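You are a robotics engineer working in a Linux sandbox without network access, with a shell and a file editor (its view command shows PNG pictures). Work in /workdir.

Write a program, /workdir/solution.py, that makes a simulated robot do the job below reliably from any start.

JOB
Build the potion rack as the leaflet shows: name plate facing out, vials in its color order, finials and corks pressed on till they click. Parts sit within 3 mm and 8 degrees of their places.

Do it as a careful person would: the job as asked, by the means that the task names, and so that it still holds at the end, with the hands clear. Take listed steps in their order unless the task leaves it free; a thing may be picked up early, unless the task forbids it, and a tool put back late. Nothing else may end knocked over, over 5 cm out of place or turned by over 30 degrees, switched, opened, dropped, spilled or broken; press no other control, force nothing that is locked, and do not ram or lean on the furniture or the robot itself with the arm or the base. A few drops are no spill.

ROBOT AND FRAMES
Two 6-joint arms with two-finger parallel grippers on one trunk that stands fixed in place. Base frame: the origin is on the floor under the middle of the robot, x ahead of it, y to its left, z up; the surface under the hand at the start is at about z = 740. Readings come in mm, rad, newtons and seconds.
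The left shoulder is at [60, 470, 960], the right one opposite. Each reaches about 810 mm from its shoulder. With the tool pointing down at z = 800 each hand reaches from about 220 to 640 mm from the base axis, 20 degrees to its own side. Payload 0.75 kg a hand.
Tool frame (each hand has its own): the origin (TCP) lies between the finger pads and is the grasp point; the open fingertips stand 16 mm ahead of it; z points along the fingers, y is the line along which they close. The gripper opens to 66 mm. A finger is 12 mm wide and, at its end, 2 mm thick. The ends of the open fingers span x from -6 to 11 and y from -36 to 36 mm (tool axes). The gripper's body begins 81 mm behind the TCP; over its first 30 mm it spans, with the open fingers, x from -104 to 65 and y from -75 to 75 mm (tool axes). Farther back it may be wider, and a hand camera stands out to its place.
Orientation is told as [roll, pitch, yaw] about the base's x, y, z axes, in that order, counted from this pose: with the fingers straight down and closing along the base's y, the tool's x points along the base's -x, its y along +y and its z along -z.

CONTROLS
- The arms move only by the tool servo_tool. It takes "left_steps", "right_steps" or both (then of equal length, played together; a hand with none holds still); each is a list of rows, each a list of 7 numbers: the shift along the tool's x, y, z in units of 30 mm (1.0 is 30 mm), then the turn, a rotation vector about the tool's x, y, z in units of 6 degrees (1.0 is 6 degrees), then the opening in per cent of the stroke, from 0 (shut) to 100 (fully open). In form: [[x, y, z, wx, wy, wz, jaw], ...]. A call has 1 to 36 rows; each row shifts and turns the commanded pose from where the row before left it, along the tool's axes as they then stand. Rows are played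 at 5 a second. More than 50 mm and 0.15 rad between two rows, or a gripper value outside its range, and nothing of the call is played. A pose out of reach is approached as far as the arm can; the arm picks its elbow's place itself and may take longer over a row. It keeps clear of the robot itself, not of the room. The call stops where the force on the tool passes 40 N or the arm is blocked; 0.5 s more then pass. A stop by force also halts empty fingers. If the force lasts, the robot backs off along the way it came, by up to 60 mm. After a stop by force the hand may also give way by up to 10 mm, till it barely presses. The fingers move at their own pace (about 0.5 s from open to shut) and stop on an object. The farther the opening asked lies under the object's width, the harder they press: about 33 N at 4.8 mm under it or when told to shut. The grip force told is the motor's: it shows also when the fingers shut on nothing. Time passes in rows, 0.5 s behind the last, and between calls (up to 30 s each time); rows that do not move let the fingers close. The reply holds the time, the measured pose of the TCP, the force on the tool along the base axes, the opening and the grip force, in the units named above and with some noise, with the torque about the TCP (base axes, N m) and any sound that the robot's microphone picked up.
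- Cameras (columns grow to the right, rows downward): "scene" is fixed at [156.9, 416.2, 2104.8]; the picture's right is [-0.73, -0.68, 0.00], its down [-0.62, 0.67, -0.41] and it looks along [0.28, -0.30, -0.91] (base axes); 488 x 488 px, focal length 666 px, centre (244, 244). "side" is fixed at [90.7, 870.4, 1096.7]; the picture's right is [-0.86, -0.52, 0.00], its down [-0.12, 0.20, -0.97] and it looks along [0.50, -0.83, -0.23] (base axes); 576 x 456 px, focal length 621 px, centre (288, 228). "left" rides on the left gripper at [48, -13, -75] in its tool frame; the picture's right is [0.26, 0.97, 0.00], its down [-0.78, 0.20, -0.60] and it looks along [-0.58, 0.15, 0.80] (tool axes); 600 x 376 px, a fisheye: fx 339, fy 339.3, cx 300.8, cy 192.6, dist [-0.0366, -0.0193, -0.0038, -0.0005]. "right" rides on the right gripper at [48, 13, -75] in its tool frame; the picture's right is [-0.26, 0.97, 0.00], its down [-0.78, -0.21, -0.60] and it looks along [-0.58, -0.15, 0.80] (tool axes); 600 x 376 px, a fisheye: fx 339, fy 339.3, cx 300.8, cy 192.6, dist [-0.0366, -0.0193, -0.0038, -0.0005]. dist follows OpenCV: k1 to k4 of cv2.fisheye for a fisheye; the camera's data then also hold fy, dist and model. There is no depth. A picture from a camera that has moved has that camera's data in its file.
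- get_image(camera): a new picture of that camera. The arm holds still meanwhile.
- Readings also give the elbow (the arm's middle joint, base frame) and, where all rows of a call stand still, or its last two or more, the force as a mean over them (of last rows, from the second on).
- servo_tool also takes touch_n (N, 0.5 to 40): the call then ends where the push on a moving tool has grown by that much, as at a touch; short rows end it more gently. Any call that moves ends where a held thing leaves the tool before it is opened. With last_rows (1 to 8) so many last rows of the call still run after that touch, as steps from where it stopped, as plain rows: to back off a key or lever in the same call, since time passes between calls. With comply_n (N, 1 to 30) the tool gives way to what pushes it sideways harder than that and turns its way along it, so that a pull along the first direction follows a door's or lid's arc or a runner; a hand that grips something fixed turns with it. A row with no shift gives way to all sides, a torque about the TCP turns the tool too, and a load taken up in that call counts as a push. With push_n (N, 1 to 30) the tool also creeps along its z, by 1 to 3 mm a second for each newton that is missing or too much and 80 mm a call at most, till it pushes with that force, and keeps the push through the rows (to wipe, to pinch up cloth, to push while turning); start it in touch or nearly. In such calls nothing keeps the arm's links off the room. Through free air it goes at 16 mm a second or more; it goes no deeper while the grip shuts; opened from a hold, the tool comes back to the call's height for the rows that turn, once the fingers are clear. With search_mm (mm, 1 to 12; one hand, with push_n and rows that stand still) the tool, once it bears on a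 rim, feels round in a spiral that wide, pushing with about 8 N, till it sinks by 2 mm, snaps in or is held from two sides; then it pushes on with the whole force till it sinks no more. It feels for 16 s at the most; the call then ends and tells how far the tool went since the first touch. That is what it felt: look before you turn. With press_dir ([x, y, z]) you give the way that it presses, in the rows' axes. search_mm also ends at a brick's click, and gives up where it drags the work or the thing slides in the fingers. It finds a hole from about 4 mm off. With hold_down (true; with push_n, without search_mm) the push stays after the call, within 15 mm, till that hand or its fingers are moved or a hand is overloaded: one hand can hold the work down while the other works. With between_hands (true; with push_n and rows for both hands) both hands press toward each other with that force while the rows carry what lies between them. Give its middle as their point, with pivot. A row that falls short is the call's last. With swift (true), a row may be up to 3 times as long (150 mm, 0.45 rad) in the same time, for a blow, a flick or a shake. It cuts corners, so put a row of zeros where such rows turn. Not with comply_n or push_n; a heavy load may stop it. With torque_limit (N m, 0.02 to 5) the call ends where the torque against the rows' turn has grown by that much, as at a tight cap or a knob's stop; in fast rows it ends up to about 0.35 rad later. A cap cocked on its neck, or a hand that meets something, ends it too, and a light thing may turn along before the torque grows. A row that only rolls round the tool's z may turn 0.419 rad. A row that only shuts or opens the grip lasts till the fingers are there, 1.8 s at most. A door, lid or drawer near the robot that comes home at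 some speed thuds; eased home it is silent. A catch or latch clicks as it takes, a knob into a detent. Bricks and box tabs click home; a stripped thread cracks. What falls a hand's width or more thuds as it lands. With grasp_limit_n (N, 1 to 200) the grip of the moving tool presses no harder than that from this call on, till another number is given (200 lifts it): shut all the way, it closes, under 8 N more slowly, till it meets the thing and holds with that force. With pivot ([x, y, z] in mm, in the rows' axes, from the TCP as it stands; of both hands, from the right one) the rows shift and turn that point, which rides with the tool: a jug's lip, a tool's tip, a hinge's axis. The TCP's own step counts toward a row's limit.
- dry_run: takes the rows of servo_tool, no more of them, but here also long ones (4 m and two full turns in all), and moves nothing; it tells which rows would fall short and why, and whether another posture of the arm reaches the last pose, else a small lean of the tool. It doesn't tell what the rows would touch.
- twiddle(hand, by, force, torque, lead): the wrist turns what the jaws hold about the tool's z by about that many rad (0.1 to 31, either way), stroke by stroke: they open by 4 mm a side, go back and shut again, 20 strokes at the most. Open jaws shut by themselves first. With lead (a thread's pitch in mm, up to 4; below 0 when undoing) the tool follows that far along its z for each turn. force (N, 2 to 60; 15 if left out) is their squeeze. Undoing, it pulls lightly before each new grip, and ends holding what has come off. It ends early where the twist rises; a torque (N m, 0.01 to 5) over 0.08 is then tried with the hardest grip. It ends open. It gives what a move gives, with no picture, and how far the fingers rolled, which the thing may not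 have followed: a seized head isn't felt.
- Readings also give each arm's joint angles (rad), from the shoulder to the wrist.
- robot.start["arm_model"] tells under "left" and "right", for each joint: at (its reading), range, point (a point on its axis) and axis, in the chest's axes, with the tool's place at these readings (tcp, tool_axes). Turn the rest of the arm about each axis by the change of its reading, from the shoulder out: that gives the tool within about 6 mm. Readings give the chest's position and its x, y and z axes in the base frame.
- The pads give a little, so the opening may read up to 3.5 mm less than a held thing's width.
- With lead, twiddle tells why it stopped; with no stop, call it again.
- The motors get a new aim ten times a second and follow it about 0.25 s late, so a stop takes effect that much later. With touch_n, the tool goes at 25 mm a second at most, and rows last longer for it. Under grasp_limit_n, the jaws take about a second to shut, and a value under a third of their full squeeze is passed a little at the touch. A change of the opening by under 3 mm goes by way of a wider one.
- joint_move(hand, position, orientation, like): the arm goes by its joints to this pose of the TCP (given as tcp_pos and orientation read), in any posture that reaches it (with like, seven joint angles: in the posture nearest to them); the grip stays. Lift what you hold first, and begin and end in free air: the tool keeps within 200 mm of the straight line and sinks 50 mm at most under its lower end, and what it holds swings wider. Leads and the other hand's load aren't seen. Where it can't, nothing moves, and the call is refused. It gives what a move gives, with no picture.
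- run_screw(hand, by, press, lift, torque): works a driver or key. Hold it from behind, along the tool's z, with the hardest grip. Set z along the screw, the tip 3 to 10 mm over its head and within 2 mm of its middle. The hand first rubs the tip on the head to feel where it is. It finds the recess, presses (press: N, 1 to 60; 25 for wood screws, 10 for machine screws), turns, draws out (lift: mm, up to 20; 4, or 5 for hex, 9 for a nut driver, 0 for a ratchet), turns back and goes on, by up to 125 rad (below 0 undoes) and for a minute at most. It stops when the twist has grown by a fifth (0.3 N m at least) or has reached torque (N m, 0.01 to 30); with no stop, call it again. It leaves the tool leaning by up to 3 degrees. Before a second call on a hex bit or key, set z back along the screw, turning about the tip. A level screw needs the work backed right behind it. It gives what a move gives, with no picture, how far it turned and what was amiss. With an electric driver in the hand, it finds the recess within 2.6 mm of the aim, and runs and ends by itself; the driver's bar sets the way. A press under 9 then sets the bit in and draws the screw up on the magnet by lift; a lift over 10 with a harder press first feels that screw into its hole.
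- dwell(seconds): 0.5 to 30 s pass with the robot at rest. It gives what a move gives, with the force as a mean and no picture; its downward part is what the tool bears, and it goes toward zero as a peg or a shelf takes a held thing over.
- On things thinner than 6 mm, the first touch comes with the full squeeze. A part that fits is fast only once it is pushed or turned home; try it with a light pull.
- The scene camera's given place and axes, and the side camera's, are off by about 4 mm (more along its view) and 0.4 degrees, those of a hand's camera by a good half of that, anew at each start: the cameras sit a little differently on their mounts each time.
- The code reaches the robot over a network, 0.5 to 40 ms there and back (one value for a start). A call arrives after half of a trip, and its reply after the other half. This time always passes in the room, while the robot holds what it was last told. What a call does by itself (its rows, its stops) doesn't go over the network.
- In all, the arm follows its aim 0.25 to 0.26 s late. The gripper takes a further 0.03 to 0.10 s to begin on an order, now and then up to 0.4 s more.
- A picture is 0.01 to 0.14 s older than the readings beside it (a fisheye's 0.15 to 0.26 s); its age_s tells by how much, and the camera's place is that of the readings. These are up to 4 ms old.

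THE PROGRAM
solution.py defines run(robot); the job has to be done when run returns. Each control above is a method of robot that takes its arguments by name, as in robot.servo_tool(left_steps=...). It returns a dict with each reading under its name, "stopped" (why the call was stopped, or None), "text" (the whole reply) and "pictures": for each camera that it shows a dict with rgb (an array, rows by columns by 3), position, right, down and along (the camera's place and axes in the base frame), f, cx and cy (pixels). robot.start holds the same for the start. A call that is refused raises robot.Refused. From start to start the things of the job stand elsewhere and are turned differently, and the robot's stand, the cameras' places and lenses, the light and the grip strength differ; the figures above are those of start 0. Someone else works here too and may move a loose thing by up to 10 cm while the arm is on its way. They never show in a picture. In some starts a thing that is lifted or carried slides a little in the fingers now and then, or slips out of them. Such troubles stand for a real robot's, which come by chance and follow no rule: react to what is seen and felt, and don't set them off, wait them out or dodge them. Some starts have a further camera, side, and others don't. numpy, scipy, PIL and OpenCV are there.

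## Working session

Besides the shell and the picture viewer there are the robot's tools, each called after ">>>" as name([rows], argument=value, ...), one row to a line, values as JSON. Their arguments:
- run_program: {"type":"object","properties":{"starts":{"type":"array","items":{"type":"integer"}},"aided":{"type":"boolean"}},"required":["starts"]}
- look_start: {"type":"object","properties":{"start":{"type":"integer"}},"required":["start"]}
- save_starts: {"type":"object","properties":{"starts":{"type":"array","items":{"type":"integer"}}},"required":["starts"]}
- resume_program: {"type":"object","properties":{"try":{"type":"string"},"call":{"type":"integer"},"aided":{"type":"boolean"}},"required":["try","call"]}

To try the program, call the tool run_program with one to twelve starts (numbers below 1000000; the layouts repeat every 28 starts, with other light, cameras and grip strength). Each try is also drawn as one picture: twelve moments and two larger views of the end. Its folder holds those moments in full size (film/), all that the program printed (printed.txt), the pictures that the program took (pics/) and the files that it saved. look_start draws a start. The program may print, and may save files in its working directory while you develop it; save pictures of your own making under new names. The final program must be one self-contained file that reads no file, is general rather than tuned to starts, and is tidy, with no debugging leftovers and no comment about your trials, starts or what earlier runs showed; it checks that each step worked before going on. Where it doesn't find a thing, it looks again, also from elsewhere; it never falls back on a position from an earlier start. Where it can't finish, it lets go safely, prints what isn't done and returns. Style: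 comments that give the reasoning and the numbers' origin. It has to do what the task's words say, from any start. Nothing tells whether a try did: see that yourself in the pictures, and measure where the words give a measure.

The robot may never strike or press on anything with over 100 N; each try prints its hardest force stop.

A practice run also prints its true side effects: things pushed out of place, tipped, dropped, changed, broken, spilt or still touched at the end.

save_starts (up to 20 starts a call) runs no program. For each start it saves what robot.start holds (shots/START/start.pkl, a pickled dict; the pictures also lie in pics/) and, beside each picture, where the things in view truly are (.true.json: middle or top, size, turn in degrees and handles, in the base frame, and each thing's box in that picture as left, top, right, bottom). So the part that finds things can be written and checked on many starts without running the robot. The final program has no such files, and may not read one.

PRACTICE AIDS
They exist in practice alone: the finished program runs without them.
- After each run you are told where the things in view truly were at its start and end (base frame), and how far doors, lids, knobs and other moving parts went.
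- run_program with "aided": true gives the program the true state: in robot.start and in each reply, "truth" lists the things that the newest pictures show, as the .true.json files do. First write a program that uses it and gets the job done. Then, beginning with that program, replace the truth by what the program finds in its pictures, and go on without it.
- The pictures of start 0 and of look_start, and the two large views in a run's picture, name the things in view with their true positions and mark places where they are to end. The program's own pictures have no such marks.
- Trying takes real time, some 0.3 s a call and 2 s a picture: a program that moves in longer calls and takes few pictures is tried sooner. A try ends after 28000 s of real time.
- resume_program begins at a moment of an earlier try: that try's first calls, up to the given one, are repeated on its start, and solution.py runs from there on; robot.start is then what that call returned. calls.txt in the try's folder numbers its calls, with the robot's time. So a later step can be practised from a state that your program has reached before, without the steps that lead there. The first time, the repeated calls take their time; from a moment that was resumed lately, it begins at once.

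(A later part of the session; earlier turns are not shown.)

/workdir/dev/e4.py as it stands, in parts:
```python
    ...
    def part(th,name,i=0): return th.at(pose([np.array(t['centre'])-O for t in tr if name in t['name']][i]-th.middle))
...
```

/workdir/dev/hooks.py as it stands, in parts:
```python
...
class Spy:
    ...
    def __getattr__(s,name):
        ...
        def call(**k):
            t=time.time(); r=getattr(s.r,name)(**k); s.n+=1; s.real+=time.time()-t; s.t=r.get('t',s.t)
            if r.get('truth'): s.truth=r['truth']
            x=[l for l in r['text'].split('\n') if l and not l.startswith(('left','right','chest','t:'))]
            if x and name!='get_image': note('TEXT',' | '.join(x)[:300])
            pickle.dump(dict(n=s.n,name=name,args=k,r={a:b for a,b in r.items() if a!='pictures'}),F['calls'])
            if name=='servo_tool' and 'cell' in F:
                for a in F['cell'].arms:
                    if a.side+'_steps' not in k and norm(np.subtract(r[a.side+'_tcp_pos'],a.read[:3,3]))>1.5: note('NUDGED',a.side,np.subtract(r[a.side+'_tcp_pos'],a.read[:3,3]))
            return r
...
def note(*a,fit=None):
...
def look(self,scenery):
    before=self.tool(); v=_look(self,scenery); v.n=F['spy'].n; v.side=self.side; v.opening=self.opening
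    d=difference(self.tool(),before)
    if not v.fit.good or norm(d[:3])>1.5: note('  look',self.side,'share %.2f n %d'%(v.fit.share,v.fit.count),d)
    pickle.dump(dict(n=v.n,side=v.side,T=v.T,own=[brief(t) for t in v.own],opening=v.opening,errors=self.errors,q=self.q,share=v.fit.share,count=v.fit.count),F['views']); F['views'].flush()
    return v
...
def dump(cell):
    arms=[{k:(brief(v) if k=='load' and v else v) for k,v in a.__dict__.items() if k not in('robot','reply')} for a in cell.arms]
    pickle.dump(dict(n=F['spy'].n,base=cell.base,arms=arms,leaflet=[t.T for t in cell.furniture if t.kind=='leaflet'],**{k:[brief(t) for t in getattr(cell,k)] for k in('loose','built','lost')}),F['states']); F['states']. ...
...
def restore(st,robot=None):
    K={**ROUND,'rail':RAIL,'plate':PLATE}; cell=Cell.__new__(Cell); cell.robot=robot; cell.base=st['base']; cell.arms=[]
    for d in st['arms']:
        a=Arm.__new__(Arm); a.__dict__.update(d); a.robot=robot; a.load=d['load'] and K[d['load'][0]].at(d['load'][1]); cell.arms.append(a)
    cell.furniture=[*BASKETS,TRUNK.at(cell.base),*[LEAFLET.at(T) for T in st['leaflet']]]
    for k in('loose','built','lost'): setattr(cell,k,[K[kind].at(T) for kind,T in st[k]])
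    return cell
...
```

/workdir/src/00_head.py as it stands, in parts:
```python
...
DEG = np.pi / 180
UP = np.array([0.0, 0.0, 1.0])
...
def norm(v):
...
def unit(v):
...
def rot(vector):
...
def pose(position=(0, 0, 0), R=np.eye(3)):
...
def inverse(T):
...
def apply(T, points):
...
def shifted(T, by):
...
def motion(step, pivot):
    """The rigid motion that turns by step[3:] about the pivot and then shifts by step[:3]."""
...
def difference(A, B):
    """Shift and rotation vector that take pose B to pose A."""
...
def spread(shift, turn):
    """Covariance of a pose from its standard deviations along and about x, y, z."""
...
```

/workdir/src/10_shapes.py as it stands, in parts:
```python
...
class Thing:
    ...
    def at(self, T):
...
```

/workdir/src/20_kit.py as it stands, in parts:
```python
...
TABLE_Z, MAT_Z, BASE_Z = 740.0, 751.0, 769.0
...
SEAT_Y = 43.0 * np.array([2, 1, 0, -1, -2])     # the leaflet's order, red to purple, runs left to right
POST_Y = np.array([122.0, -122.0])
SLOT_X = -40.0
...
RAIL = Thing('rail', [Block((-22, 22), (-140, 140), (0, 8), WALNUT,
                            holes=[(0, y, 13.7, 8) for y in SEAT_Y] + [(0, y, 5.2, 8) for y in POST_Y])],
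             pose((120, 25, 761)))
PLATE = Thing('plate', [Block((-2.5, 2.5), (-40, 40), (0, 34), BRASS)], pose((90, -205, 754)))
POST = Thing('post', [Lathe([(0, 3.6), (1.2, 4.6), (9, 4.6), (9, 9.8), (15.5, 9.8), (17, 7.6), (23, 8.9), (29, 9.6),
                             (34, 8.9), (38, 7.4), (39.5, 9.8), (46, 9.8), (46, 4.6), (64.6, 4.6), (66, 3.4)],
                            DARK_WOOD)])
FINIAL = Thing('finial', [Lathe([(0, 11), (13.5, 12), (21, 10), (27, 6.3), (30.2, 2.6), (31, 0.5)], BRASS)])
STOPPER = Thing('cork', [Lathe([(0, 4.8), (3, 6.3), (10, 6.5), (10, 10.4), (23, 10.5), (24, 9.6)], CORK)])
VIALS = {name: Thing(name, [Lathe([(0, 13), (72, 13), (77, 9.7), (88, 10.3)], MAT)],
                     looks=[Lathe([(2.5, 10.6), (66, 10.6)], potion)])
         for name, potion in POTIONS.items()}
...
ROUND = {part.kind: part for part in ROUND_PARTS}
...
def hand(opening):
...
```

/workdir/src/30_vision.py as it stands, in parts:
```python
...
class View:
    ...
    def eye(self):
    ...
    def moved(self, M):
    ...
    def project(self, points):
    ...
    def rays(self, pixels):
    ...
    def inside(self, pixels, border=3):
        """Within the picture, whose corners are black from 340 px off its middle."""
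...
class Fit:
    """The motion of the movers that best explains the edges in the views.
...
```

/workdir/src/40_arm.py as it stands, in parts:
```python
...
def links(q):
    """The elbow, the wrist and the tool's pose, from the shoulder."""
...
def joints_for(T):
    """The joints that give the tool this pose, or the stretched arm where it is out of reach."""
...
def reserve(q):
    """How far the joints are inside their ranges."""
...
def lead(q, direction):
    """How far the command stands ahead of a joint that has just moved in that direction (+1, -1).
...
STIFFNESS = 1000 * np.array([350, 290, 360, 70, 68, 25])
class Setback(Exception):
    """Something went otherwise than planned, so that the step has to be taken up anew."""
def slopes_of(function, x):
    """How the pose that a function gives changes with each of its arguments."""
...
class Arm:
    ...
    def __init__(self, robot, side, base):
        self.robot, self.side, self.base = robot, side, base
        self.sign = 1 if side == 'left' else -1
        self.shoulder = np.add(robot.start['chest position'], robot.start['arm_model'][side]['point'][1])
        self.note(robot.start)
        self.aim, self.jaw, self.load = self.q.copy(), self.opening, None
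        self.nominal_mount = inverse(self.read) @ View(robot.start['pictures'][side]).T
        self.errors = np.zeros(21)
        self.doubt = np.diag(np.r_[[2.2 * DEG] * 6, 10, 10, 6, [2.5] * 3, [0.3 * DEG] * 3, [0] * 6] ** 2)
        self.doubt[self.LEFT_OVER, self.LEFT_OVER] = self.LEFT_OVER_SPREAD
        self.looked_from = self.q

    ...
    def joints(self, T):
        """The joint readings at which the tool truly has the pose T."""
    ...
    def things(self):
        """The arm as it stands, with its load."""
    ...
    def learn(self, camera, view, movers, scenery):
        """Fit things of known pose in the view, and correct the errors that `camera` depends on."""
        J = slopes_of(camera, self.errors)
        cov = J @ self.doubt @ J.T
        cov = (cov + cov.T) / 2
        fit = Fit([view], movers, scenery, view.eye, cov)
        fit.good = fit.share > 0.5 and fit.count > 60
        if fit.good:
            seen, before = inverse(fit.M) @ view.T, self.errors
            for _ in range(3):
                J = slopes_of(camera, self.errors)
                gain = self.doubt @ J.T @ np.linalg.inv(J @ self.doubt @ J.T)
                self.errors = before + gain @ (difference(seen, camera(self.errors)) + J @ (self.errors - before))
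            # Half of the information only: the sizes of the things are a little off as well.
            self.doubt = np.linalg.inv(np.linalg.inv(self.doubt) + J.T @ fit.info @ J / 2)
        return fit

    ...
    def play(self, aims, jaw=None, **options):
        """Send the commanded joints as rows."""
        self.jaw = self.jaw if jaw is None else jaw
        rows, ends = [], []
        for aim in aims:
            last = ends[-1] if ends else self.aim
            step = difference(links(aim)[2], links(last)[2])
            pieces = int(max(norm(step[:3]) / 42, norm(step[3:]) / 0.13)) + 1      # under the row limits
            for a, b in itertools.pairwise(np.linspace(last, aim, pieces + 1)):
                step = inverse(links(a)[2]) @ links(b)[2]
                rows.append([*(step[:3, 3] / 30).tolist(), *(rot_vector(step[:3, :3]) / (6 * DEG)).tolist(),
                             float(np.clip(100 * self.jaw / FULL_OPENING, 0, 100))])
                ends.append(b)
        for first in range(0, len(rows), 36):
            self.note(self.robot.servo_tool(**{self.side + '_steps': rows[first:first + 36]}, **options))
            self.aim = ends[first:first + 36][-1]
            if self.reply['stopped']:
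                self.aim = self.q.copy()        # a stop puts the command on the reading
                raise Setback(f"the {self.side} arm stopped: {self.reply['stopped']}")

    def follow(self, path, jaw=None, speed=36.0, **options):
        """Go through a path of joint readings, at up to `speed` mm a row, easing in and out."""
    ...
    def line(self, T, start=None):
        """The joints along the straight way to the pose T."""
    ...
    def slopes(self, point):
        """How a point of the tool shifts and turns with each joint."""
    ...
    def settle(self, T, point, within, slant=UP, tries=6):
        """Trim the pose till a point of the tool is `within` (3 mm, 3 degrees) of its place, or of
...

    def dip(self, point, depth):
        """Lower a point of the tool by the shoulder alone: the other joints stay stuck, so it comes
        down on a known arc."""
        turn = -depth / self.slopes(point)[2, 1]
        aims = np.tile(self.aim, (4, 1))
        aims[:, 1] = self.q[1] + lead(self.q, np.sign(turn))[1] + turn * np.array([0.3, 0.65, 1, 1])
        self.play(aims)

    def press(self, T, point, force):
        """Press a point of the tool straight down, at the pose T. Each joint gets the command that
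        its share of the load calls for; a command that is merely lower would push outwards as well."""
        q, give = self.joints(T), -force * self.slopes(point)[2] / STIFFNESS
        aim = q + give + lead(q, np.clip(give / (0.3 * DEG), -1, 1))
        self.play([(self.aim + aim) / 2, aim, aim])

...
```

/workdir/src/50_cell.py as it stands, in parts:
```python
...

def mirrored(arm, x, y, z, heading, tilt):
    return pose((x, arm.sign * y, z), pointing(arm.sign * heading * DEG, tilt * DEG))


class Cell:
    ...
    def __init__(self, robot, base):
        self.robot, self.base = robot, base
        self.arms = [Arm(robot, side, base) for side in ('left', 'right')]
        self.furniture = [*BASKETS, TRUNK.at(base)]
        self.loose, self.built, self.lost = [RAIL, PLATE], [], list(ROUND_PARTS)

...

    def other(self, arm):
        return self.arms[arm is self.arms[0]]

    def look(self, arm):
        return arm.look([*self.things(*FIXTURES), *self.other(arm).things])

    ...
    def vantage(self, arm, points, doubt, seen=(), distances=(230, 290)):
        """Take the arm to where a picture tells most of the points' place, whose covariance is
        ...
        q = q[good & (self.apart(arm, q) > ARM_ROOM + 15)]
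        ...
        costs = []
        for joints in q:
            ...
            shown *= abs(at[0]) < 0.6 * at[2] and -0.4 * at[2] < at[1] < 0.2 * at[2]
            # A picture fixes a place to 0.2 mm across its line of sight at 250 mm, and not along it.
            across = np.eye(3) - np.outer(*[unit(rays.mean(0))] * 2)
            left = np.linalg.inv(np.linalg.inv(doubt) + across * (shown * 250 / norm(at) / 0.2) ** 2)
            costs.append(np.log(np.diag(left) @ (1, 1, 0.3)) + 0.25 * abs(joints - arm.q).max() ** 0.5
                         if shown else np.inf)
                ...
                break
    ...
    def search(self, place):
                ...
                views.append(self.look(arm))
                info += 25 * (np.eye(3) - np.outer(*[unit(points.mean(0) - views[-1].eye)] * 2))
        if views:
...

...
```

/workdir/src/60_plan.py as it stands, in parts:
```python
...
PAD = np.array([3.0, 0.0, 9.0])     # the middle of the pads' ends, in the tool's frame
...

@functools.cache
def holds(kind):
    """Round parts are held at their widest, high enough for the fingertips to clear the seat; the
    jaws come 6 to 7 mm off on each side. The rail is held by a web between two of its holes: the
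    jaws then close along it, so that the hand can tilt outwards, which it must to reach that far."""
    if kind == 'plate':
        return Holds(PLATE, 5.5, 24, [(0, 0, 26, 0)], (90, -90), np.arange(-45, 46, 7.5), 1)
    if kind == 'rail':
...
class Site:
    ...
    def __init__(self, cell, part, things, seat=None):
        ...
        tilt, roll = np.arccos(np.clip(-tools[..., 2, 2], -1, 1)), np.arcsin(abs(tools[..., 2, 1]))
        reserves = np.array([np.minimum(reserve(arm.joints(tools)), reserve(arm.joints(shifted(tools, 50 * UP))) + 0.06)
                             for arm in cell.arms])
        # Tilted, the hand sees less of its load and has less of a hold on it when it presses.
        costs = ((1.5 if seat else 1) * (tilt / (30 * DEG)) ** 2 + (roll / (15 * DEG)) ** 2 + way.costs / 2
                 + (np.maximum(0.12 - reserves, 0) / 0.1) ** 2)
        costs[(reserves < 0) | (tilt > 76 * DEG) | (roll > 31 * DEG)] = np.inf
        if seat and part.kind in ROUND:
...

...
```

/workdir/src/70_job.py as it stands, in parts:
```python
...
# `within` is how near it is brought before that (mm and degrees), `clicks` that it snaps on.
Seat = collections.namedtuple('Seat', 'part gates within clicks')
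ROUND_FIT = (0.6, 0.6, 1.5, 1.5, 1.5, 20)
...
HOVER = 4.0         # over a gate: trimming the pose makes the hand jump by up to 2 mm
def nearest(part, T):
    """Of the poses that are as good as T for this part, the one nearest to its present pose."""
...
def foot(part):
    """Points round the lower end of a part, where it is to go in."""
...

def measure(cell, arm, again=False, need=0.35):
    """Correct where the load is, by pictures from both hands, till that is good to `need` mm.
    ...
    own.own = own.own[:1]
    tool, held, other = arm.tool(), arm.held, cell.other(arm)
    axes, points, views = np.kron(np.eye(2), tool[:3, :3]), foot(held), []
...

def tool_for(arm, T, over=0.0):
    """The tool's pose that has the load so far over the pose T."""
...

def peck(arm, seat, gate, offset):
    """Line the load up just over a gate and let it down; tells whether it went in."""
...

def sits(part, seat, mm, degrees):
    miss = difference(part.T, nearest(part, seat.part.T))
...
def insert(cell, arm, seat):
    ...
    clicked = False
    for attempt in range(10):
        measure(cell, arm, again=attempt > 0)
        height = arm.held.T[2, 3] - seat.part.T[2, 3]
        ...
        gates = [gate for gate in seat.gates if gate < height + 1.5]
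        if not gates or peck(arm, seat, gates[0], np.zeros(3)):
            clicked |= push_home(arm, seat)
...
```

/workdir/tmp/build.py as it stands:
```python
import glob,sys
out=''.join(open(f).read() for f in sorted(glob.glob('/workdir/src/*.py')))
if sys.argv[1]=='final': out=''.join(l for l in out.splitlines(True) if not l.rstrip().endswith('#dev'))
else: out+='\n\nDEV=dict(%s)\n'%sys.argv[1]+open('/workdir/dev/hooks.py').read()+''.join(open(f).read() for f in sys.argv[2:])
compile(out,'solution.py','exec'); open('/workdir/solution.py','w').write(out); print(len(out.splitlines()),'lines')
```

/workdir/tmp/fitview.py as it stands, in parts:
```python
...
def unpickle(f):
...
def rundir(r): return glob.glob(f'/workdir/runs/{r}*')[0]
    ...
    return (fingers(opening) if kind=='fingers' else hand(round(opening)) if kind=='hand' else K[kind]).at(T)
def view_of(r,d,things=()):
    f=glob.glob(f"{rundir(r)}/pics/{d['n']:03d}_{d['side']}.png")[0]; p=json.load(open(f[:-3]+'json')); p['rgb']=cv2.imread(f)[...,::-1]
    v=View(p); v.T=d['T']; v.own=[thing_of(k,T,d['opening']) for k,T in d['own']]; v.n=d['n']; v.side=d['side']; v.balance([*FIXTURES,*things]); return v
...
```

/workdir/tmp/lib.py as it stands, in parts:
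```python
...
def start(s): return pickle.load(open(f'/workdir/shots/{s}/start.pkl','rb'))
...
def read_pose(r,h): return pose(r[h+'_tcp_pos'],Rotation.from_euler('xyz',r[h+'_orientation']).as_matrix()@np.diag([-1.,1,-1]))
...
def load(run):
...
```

```bash
cd /workdir; cat > tmp/t44.py <<'E'
exec(open('tmp/fitview.py').read().split("if __name__")[0])
def series(r,side,s):
    d=rundir(r); C=list(unpickle(d+'/calls.pkl')) if glob.glob(d+'/calls.pkl') else pickle.load(open(d+'/log.pkl','rb'))['log']
    st=start(s); sh=np.add(st['chest position'],st['arm_model'][side]['point'][1]); cmd=read_pose(st,side); out=[]
    for e in C:
        if e['name']!='servo_tool': continue
        T=read_pose(e['r'],side); q=joints_for(shifted(T,-sh)); rows=e['args'].get(side+'_steps')
        for row in rows or []: cmd=cmd@pose(np.array(row[:3])*30,rot(np.array(row[3:6])*6*DEG))
        c=joints_for(shifted(cmd,-sh)); J=slopes_of(lambda x:links(x)[2],q)
        tau=J.T@np.r_[e['r'][side+'_ft_force'],np.array(e['r'][side+'_moment'])*1000]
        out.append((e['n'],len(rows or []),q,c,tau,e['r']['t']))
    return out
if __name__=='__main__':
  S=series(sys.argv[1],sys.argv[2],int(sys.argv[3])); a,b=map(int,sys.argv[4:6]); last=S[0]
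  for s in S:
    n,k,q,c,tau,t=s
    if a<=n<=b: print(n,k,'dc',(c-last[3])/DEG,'dq',(q-last[2])/DEG,'lead by force',-tau/STIFFNESS/DEG,'res',(c-q+tau/STIFFNESS)/DEG)
    last=s
E
python3 tmp/t44.py 010_start4 left 4 5 14; python3 tmp/t44.py 010_start4 left 4 50 64;  python3 tmp/t44.py 012 right 4 31 50; python3 tmp/t44.py 012 left 4 123 130
```

```text
5 4 dc [-0. -0.  0.  0.  0. -0.] dq [ 0.11 -0.02 -0.   -0.05  0.03  0.14] lead by force [-0.03  0.04  0.11 -0.01  0.42  0.08] res [-0.11 -0.45  0.44  0.58 -0.64 -0.53]
6 4 dc [ 0.  0.  0. -0. -0. -0.] dq [-0.05  0.01 -0.08 -0.03 -0.16  0.09] lead by force [-0.03  0.09  0.23 -0.06  0.79 -0.01] res [-0.06 -0.51  0.39  0.67 -0.85 -0.53]
7 4 dc [-0. -0.  0.  0.  0. -0.] dq [-0.29  0.03  0.1   0.53  0.09 -1.11] lead by force [-0.1   0.01  0.19 -0.1   0.76  0.09] res [ 0.3  -0.46  0.33  0.17 -0.92  0.48]
8 4 dc [-0.  0.  0.  0. -0. -0.] dq [ 0.4   0.    0.02 -0.68  0.04  1.2 ] lead by force [0.02 0.01 0.2  0.07 0.83 0.05] res [-0.22 -0.46  0.29  0.68 -1.02 -0.67]
9 4 dc [-0.  0.  0.  0.  0. -0.] dq [-0.26 -0.04 -0.03  0.32 -0.1  -0.56] lead by force [-0.03 -0.04  0.09 -0.02  0.43  0.04] res [ 0.09 -0.37  0.44  0.44 -0.52 -0.1 ]
10 4 dc [0.02 0.   0.04 0.04 0.04 0.04] dq [-0.01 -0.05  0.16  0.    0.01 -0.01] lead by force [-0.03  0.07  0.18  0.03  0.64  0.02] res [ 0.11 -0.43  0.23  0.43 -0.69 -0.04]
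11 4 dc [0.02 0.   0.04 0.04 0.04 0.04] dq [ 0.16  0.01  0.42 -0.08 -0.03  0.2 ] lead by force [0.01 0.08 0.24 0.04 0.72 0.06] res [-0.06 -0.45 -0.21  0.53 -0.71 -0.24]
12 4 dc [0.02 0.   0.04 0.04 0.04 0.04] dq [-0.18 -0.03 -0.62  0.36  0.01 -0.19] lead by force [-0.07  0.08  0.12 -0.05  0.41  0.08] res [ 0.21 -0.41  0.57  0.31 -0.37 -0.03]
13 4 dc [0.02 0.   0.04 0.04 0.04 0.04] dq [ 0.07  0.04  0.34  0.25 -0.03 -0.04] lead by force [0.08 0.14 0.19 0.18 0.55 0.11] res [ 0.01 -0.51  0.2  -0.13 -0.43  0.03]
14 4 dc [0.02 0.   0.04 0.04 0.04 0.04] dq [-0.02  0.01 -0.03 -0.02  0.3   0.2 ] lead by force [0.02 0.08 0.22 0.09 0.79 0.1 ] res [ 0.11 -0.47  0.24  0.02 -0.93 -0.13]
50 3 dc [ 0.02  0.    0.05 -0.16  0.11  0.12] dq [-0.09  0.   -0.06 -0.07  0.24 -0.31] lead by force [ 0.   -0.11 -0.16  0.03 -0.37  0.01] res [ 0.07  0.02  0.36  0.04 -0.06  0.29]
51 3 dc [-0.09 -0.   -0.06 -0.07  0.24 -0.31] dq [ 0.01  0.05 -0.09 -0.34  0.16 -0.04] lead by force [-0.    0.05 -0.03 -0.02 -0.11 -0.04] res [-0.02 -0.2   0.26  0.36 -0.23  0.07]
52 3 dc [ 0.01 -0.   -0.09 -0.34  0.16 -0.04] dq [ 0.02 -0.    0.02 -0.21  0.27  0.1 ] lead by force [-0.   -0.03 -0.04 -0.02 -0.07  0.  ] res [-0.02 -0.12  0.16  0.23 -0.39 -0.1 ]
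53 3 dc [ 0.02  0.    0.02 -0.21  0.27  0.1 ] dq [-0.01 -0.01  0.21 -0.05  0.14 -0.2 ] lead by force [-0.06 -0.   -0.01 -0.04 -0.08  0.12] res [ 0.06 -0.13 -0.06  0.09 -0.25  0.07]
54 3 dc [-0.01  0.    0.21 -0.05  0.14 -0.2 ] dq [-0.06 -0.02  0.01  0.01  0.12 -0.4 ] lead by force [ 0.04  0.01 -0.02  0.11 -0.01  0.09] res [ 0.01 -0.12  0.15 -0.12 -0.31  0.3 ]
55 3 dc [-0.06  0.    0.01  0.01  0.12 -0.4 ] dq [-0.14 -0.01  0.11 -0.1  -0.16 -0.23] lead by force [ 0.02 -0.    0.19  0.07  0.62  0.08] res [ 0.12 -0.1  -0.16  0.03 -0.64  0.15]
56 3 dc [-0.14  0.    0.11 -0.1  -0.16 -0.23] dq [-0.04  0.03  0.11 -0.21  0.38  0.25] lead by force [ 0.07 -0.11 -0.14  0.09 -0.34 -0.04] res [-0.04 -0.03  0.17  0.11 -0.23 -0.21]
57 3 dc [-0.04  0.    0.11 -0.21  0.38  0.25] dq [ 0.04  0.01 -0.    0.05  0.1  -0.16] lead by force [-0.05 -0.02  0.07 -0.12  0.24 -0.09] res [ 0.   -0.13  0.07  0.07 -0.54  0.24]
58 3 dc [ 0.04 -0.   -0.    0.05  0.1  -0.16] dq [ 0.05 -0.07 -0.03 -0.54 -0.13  0.39] lead by force [-0.03  0.01  0.02 -0.07  0.1  -0.04] res [-0.03 -0.09  0.15  0.6  -0.17 -0.35]
59 3 dc [ 0.05 -0.   -0.03 -0.54 -0.13  0.39] dq [-0.08  0.07 -0.16 -0.14  0.03 -0.1 ] lead by force [-0.03 -0.03 -0.02 -0.07  0.08  0.01] res [ 0.11 -0.12  0.32  0.21 -0.31  0.08]
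60 3 dc [-0.08 -0.   -0.16 -0.15  0.03 -0.09] dq [ 0.05 -0.04  0.23  0.16 -0.02  0.06] lead by force [ 0.02  0.06 -0.01  0.03 -0.21 -0.01] res [-0.08 -0.18 -0.08 -0.19  0.03 -0.05]
61 3 dc [ 0.05  0.    0.22  0.16 -0.02  0.06] dq [ 0.08 -0.01  0.03 -0.23  0.21  0.33] lead by force [-0.01  0.05  0.11 -0.11  0.28 -0.18] res [-0.08 -0.15 -0.01  0.33 -0.69 -0.15]
62 3 dc [ 0.08  0.    0.03 -0.23  0.21  0.33] dq [-0.06 -0.   -0.01 -0.18 -0.1   0.01] lead by force [ 0.01 -0.05 -0.08  0.08 -0.15  0.15] res [ 0.03 -0.05  0.23  0.1   0.06 -0.16]
63 3 dc [-0.06 -0.   -0.01 -0.18 -0.1   0.01] dq [-0.04  0.01 -0.01 -0.24 -0.41  0.01] lead by force [ 0.01  0.    0.14  0.    0.55 -0.02] res [ 0.03 -0.11  0.    0.23 -0.33  0.  ]
64 3 dc [-0.04 -0.   -0.01 -0.24 -0.41  0.01] dq [ 0.11  0.03  0.23 -0.14  0.26  0.24] lead by force [ 0.05 -0.07 -0.04  0.01 -0.11 -0.16] res [-0.17 -0.07 -0.05  0.13 -0.34 -0.09]
31 16 dc [-21.88  66.93 -77.27  15.16   4.5   63.94] dq [-21.7   66.84 -77.87  15.13   5.39  63.97] lead by force [-0.12 -0.11 -0.3   0.05 -1.26  0.13] res [-0.14 -0.31  1.17  0.12  0.64 -0.28]
33 7 dc [ 1.42  5.33  0.95  0.76 -6.23 -0.64] dq [ 1.3   5.06  0.64  0.85 -6.03 -0.31] lead by force [-0.02  0.26  0.14 -0.11  0.1   0.05] res [-0.12 -0.41  1.04  0.19 -0.92 -0.53]
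34 1 dc [0. 0. 0. 0. 0. 0.] dq [-0.09 -0.03  0.44  0.37 -0.79 -0.49] lead by force [ 0.02  0.5   0.31 -0.1   0.49  0.15] res [-0.07 -0.63  0.42 -0.2  -0.52 -0.14]
35 18 dc [ 24.2    4.04 -16.47  -5.23   6.34  27.88] dq [ 24.08   4.3  -16.38  -5.72   6.77  27.74] lead by force [-0.05 -0.23 -0.37  0.02 -1.72 -0.02] res [ 0.12 -0.15  1.02  0.17  1.27  0.16]
36 4 dc [ 0.07  1.68  0.39  0.83 -1.46 -0.72] dq [ 0.    1.85 -0.42  0.68 -1.29 -0.54] lead by force [0.03 0.21 0.13 0.02 0.28 0.05] res [ 0.11 -0.76  1.33  0.32 -0.91 -0.08]
38 0 dc [0. 0. 0. 0. 0. 0.] dq [-0.    0.02  0.19  0.07 -0.08 -0.07] lead by force [-0.05  0.09  0.04 -0.04 -0.03  0.06] res [ 0.19 -0.65  1.24  0.31 -0.52 -0.03]
40 0 dc [0. 0. 0. 0. 0. 0.] dq [ 0.04  0.06  0.05 -0.1  -0.06  0.17] lead by force [-0.04 -0.   -0.12  0.01 -0.75  0.06] res [ 0.15 -0.62  1.35  0.37  0.26 -0.2 ]
42 7 dc [ 1.49  1.19 -3.91 -5.34  2.37  3.12] dq [ 1.44  0.92 -3.4  -5.11  2.29  2.93] lead by force [-0.04 -0.26 -0.38 -0.02 -1.79  0.02] res [ 0.2  -0.1   1.1   0.17  1.37  0.04]
43 2 dc [ 0.   -0.    0.    0.76  0.   -0.64] dq [ 0.03  0.95 -1.31  0.46  0.51 -0.28] lead by force [0.07 0.19 0.21 0.09 0.88 0.02] res [ 0.06 -1.5   1.82  0.35 -1.81 -0.31]
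44 2 dc [-0.   -1.6   0.79 -0.    0.06  0.01] dq [-0.01 -0.48  1.24  0.13 -0.   -0.05] lead by force [ 0.02  0.01  0.2   0.03  1.28 -0.01] res [ 0.11 -2.44  1.38  0.28 -2.15 -0.23]
45 2 dc [-0.   -0.02 -1.02  0.   -0.02 -0.  ] dq [ 0.03  0.07 -1.64  0.03  0.44  0.04] lead by force [-0.   -0.24 -0.14 -0.   -0.27 -0.05] res [ 0.1  -2.28  2.34  0.28 -1.06 -0.22]
46 2 dc [ 0.01  2.37  0.69 -0.49  0.01  0.62] dq [ 0.    0.11  1.89 -0.28 -0.85  0.29] lead by force [ 0.01  0.49  0.27 -0.11  0.44  0.  ] res [ 0.09 -0.76  0.74  0.18 -0.9   0.06]
47 2 dc [-0.01 -2.73 -0.26  0.   -0.09 -0.01] dq [ 0.01 -0.66 -0.06  0.01  0.07 -0.  ] lead by force [ 0.02 -0.4  -0.16  0.07  0.04  0.04] res [ 0.07 -1.94  0.96 -0.01 -0.66  0.01]
48 2 dc [-0.    0.    0.    0.   -0.73 -0.59] dq [ 0.02 -0.15 -1.19 -0.19 -0.06 -0.16] lead by force [ 0.01  0.1   0.2  -0.07  1.01 -0.  ] res [ 0.06 -2.3   1.79  0.33 -2.3  -0.38]
49 4 dc [ 0.01  3.43 -0.08  0.    0.03  0.  ] dq [-0.    1.4   0.26 -0.12 -0.53 -0.22] lead by force [-0.04  0.4  -0.05 -0.15 -1.27 -0.02] res [ 0.12 -0.57  1.7   0.53  0.54 -0.14]
50 5 dc [ 0.04 -3.03  2.88  0.22 -1.82  0.07] dq [-0.03 -1.25  2.63  0.3  -1.93  0.08] lead by force [ 0.08  0.54  0.55 -0.06  2.11 -0.02] res [ 0.07 -2.49  1.35  0.37 -2.73 -0.15]
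123 8 dc [ 1.13  3.8  -7.39 -3.23  5.49  2.12] dq [ 1.16  3.87 -7.28 -3.41  5.34  2.34] lead by force [ 0.01 -0.07 -0.29 -0.1  -1.54 -0.01] res [ 0.12 -0.16  1.08  0.17  1.03  0.19]
124 2 dc [ 0.    0.    0.    0.49 -0.   -0.59] dq [ 0.    0.25 -0.43  0.39  0.32 -0.35] lead by force [-0.03 -0.16 -0.26 -0.06 -1.18 -0.06] res [ 0.15 -0.33  1.49  0.25  0.35 -0.01]
125 2 dc [ 0.    0.    0.   -0.4   0.    0.54] dq [ 0.01 -0.18  0.37 -0.27 -0.38  0.23] lead by force [-0.01  0.04  0.05 -0.02  0.14  0.12] res [ 0.12 -0.35  0.8   0.08 -0.59  0.13]
126 2 dc [-0.01 -2.16  1.02  0.   -0.   -0.  ] dq [ 0.03 -0.3   0.63 -0.01  0.02  0.15] lead by force [-0.08  0.08  0.37 -0.02  2.06  0.03] res [ 0.15 -2.25  0.88  0.09 -2.52  0.06]
127 2 dc [-0.   -0.02 -0.74  0.   -0.02  0.  ] dq [ 0.   -0.1  -0.17  0.01  0.11 -0.02] lead by force [ 0.01 -0.19  0.03  0.04  0.63  0.02] res [ 0.05 -1.89  0.65  0.02 -1.23  0.09]
128 2 dc [-0.    0.    0.   -0.   -0.65  0.  ] dq [-0.03 -0.27 -0.07  0.01 -0.91  0.06] lead by force [-0.09  0.14  0.42 -0.11  2.19 -0.05] res [ 0.18 -1.95  0.32  0.15 -2.53  0.11]
129 2 dc [ 0.    0.04  1.6  -0.    0.04 -0.47] dq [ 0.   -0.15  1.63 -0.01 -0.13 -0.22] lead by force [-0.02  0.21  0.45  0.09  2.13 -0.01] res [ 0.11 -1.82  0.26 -0.03 -2.3  -0.18]
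130 4 dc [ 0.01  2.07 -0.08 -0.    0.04 -0.01] dq [ 0.02  0.47 -0.71 -0.05  0.43 -0.14] lead by force [ 0.14  0.34 -0.05  0.16 -1.12  0.07] res [-0.07 -0.34  1.39 -0.05  0.56 -0.13]
```

```bash
cd /workdir; python3 - <<'E'
p='src/40_arm.py'; s=open(p).read()
s=s.replace('''        self.robot, self.side, self.base = robot, side, base
''','''        self.robot, self.side, self.base, self.other = robot, side, base, None
''')
s=s.replace('''            self.aim = ends[first:first + 36][-1]
''','''            self.other.note(self.reply)         # a resting arm creeps, by a few mm in all
            self.aim = ends[first:first + 36][-1]
''')
s=s.replace("fit.good = fit.share > 0.5 and fit.count > 60","fit.good = fit.share > 0.5 and fit.count * fit.share ** 2 > 22")
i=s.index("    def dip("); j=s.index("    def press(")
s=s[:i]+'''    def feel(self, point, stations):
        """Move a point of the tool through stations (mm aside, mm down, rows), aside by the first
        joint alone and down by the shoulder alone. The other joints stay stuck, and the shoulder
        only ever goes down: so friction, worth 10 N either way, never adds to the push."""
        J, aims, last = self.slopes(point), [], np.zeros(2)
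        for *station, rows in stations:
            turns = np.array(station) / (norm(J[:3, 0]), -J[2, 1])
            ahead = lead(self.q, np.r_[np.sign(turns[0] - last[0]), np.ones(5)])[:2]
            aims += [np.r_[self.q[:2] + ahead + turn, self.aim[2:]] for turn in np.linspace(last, turns, rows + 1)[1:]]
            last = turns
        self.play(aims)

'''+s[j:]
open(p,'w').write(s)

p='src/50_cell.py'; s=open(p).read()
s=s.replace('''    def other(self, arm):
        return self.arms[arm is self.arms[0]]

''','').replace("self.other(arm)","arm.other")
s=s.replace('''        self.furniture = [''','''        self.arms[0].other, self.arms[1].other = self.arms[::-1]
        self.furniture = [''')
open(p,'w').write(s)

p='src/60_plan.py'; s=open(p).read()
s=s.replace('''        reserves = np.array([np.minimum(reserve(arm.joints(tools)), reserve(arm.joints(shifted(tools, 50 * UP))) + 0.06)
                             for arm in cell.arms])
        # Tilted, the hand sees less of its load and has less of a hold on it when it presses.
        costs = ((1.5 if seat else 1) * (tilt / (30 * DEG)) ** 2 + (roll / (15 * DEG)) ** 2 + way.costs / 2
                 + (np.maximum(0.12 - reserves, 0) / 0.1) ** 2)
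''','''        q, raised = (np.array([arm.joints(shifted(tools, rise * UP)) for arm in cell.arms]) for rise in (0, 50))
        reserves = np.minimum(reserve(q), reserve(raised) + 0.06)
        # Tilted, the hand sees less of its load. With the elbow nearly straight, fine moves go astray.
        costs = ((tilt / (30 * DEG)) ** 2 + (roll / (15 * DEG)) ** 2 + way.costs / 2
                 + (np.maximum(0.12 - reserves, 0) / 0.1) ** 2
                 + (np.maximum((0.95 if seat else 0.75) - q[..., 2], 0) / (0.15 if seat else 0.2)) ** 2)
''')
open(p,'w').write(s)

p='src/70_job.py'; s=open(p).read()
s=s.replace("cell.other(arm)","arm.other")
i=s.index("def measure("); j=s.index("def tool_for(")
s=s[:i]+'''def measure(cell, arm, again=False, need=0.4):
    """Correct where the load is, by pictures from both hands, till that is good to `need` mm.

    It may slide and pivot between the pads at any time, but across them it stays as it was."""
    own = cell.look(arm)
    own.own = own.own[:1]
    tool, held = arm.tool(), arm.held
    axes, points, views = np.kron(np.eye(2), tool[:3, :3]), foot(held), []
    cov = axes @ (spread((2.5, 0.4, 2.5), np.array([0.7, 4, 0.7]) * DEG) if again else
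                  spread((3, 2, 3), np.array([2, 5, 2]) * DEG)) @ axes.T
    info = np.linalg.inv(cov[:3, :3])
    for view in (own, None, None):
        if view is None:
            doubt = np.linalg.inv(info)
            if np.diag(doubt).max() < need ** 2 or not cell.vantage(arm.other, points, doubt):
                break
            view = cell.look(arm.other).moved(tool @ inverse(arm.tool()))       # as before the hand crept on
        if view.fit.good and view.inside(view.project(points)).mean() > 0.5:
            views.append(view)
            info = info + sight_info(points.mean(0) - view.eye)
    fit = views and Fit(views, [held], [*cell.things(), hand(round(arm.opening)).at(tool)], apply(tool, PAD), cov)
    note('measure', held.kind, len(views), fit=fit)    #dev
    if not fit or fit.share < 0.3:
        raise Setback(f"the {held.kind} can't be seen in the hand")
    arm.load = arm.load.at(inverse(tool) @ fit.M @ held.T)


'''+s[j:]
i=s.index("def peck("); j=s.index("def sits(")
s=s[:i]+'''def enter(arm, seat, gate, sense):
    """Get the load through a gate; tells whether it went in.

    The holes leave about half a millimetre, less than the arm can aim. So the part leans, touches
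    down short of the hole and slides on: its leading edge dips in and is caught by the far side.
    """
    goal, tip = shifted(nearest(arm.held, seat.part.T), gate * UP), arm.load.T[:3, 3]
    sweep, slant = arm.slopes(tip)[:3, :2].T
    slant, sense = slant / slant[2], -sense * np.sign(sweep[0])
    way, short = sense * unit(sweep), 3.5 * any(seat.lean)
    lean = np.cross(UP, way * (*seat.lean, 0)) * DEG
    sag = np.max(seat.part.corners @ np.cross(lean, UP)) * (0.75 if seat.part.kind in ROUND else 1)
    T = motion(np.r_[(HOVER + sag) * UP + HOVER * (slant - UP) - short * way, lean], goal[:3, 3]) @ goal @ inverse(arm.load.T)
    arm.follow(arm.line(T), speed=8)
    left = arm.settle(T, tip, seat.within, slant, tries=4)
    note('hover', '%.1f' % left, difference(arm.tool() @ pose(tip), T @ pose(tip)))    #dev
    # The arm gives by about 1.3 mm for each newton; sliding, it lags by some 5 mm.
    down = arm.held.T[2, 3] - goal[2, 3] + 4
    if short:
        arm.feel(tip, [(0, down, 3), (0, down, 1), (sense * (short + 7), down, 6), (sense * (short + 7), down + 1, 1)])
        note('slid', difference(arm.held.T, goal), arm.reply[arm.side + '_ft_force'])    #dev
        arm.feel(tip, [(sense * 1, 4, 1), (sense * 0.5, 7, 3)])
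    else:
        arm.feel(tip, [(0, down + 2, 4)])
    note('dip', difference(arm.held.T, goal), arm.reply[arm.side + '_ft_force'])    #dev
    return arm.held.T[2, 3] - goal[2, 3] < -1.7


def push_home(arm, seat):
    """Upright, down to the seat, and on till it clicks if it is to; tells whether a click was heard."""
    T, tip = tool_for(arm, seat.part.T), arm.load.T[:3, 3]
    upright = shifted(T, max(arm.held.T[2, 3] - seat.part.T[2, 3] - 3, 0) * UP)
    arm.follow(arm.line(upright) + arm.line(T, upright), speed=7)
    note('down', difference(arm.tool() @ pose(tip), T @ pose(tip)), arm.reply[arm.side + '_ft_force'])    #dev
    for force in (4, 10, 16, 22, 28) if seat.clicks else (4,):
        if 'click' not in arm.reply['text']:
            arm.press(T, tip, force)
            note('press', force, difference(arm.tool() @ pose(tip), T @ pose(tip)), arm.reply[arm.side + '_ft_force'])    #dev
    return 'click' in arm.reply['text']


'''+s[j:]
s=s.replace("peck(arm, seat, gates[0], np.zeros(3))","enter(arm, seat if gates[0] == seat.gates[0] else seat._replace(lean=(0, 0)), gates[0], (-1) ** attempt)")
i=s.index("Seat = coll"); j=s.index("HOVER =")
s=s[:i]+'''Seat = collections.namedtuple('Seat', 'part gates lean within clicks')
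ROUND_FIT = (1.1, 1.1, 2, 2, 2, 20)
STEPS = {
    'name plate': [Seat(PLATE.at(pose((SLOT_X, 0, BASE_Z - 8))), (8,), (9, 3), (1.5, 1.5, 2, 2, 2, 0.7), False)],
    'posts': [Seat(POST.at(pose((0, y, BASE_Z - 9))), (9,), (6, 6), ROUND_FIT, False) for y in POST_Y],
    'rail': [Seat(RAIL.at(pose((0, 0, 806))), (20,), (0, 0), (0.7, 0.7, 1.5, 0.6, 2, 0.4), False)],
    'finials': [Seat(FINIAL.at(pose((0, y, 814))), (12,), (6, 6), ROUND_FIT, True) for y in POST_Y],
    **{f'{name} vial': [Seat(vial.at(pose((0, y, BASE_Z - 3))), (48, 3), (5, 5), ROUND_FIT, False)]
       for (name, vial), y in zip(VIALS.items(), SEAT_Y)},
    'corks': [Seat(STOPPER.at(pose((0, y, 844))), (10,), (5, 5), ROUND_FIT, True) for y in SEAT_Y]}
'''+s[j:]
s=s.replace("range(10):\n        measure","range(7):\n        measure")
open(p,'w').write(s)

p='src/50_cell.py'; s=open(p).read()
s=s.replace('''            # A picture fixes a place to 0.2 mm across its line of sight at 250 mm, and not along it.
            across = np.eye(3) - np.outer(*[unit(rays.mean(0))] * 2)
            left = np.linalg.inv(np.linalg.inv(doubt) + across * (shown * 250 / norm(at) / 0.2) ** 2)
''','''            left = np.linalg.inv(np.linalg.inv(doubt) + sight_info(rays.mean(0)) * shown ** 2)
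''').replace('''info += 25 * (np.eye(3) - np.outer(*[unit(points.mean(0) - views[-1].eye)] * 2))''','''info += sight_info(points.mean(0) - views[-1].eye)''')
s=s.replace('''def mirrored(''','''def sight_info(sight):
    """A picture fixes a place across its line of sight only: to 0.2 mm, or worse from over 250 mm."""
    return (np.eye(3) - np.outer(unit(sight), unit(sight))) * (min(250 / norm(sight), 1) / 0.2) ** 2


def mirrored(''')
open(p,'w').write(s)

p='dev/hooks.py'; s=open(p).read()
s=s.replace("k not in('robot','reply')","k not in('robot','reply','other')").replace("    cell.furniture=[","    cell.arms[0].other,cell.arms[1].other=cell.arms[::-1]\n    cell.furniture=[")
s=s.replace(">1.5: note('NUDGED'",">4: note('NUDGED'").replace("if not v.fit.good or norm(d[:3])>1.5","if not v.fit.good or norm(d[:3])>2.5")
open(p,'w').write(s)

p='tmp/fitview.py'; s=open(p).read()
s=s.replace('''f=glob.glob(f"{rundir(r)}/pics/{d['n']:03d}_{d['side']}.png")[0];''','''f=picfile(r,d['n']);''')
s=s.replace("def view_of(",'''@functools.cache
def picmap(r):
    N=[e['n'] for e in unpickle(rundir(r)+'/calls.pkl') if e['name']=='get_image']; P=sorted((f for f in glob.glob(rundir(r)+'/pics/*.png') if '/000_' not in f),key=lambda f:int(f.split('/')[-1].split('_')[0]))
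    if len(N)!=len(P): print('pics',len(N),len(P))
    return dict(zip(N[::-1],P[::-1]))
def picfile(r,n): return picmap(r)[n]
def view_of(''')
open(p,'w').write(s)
E
python3 tmp/fitview.py 012 55 1 10 11 13 14; python3 tmp/build.py "steps=['plate','posts','rail','finial','red','yellow','cork'],stop=lambda c:len(c.built)>=9"
```

```text
1873 lines
```

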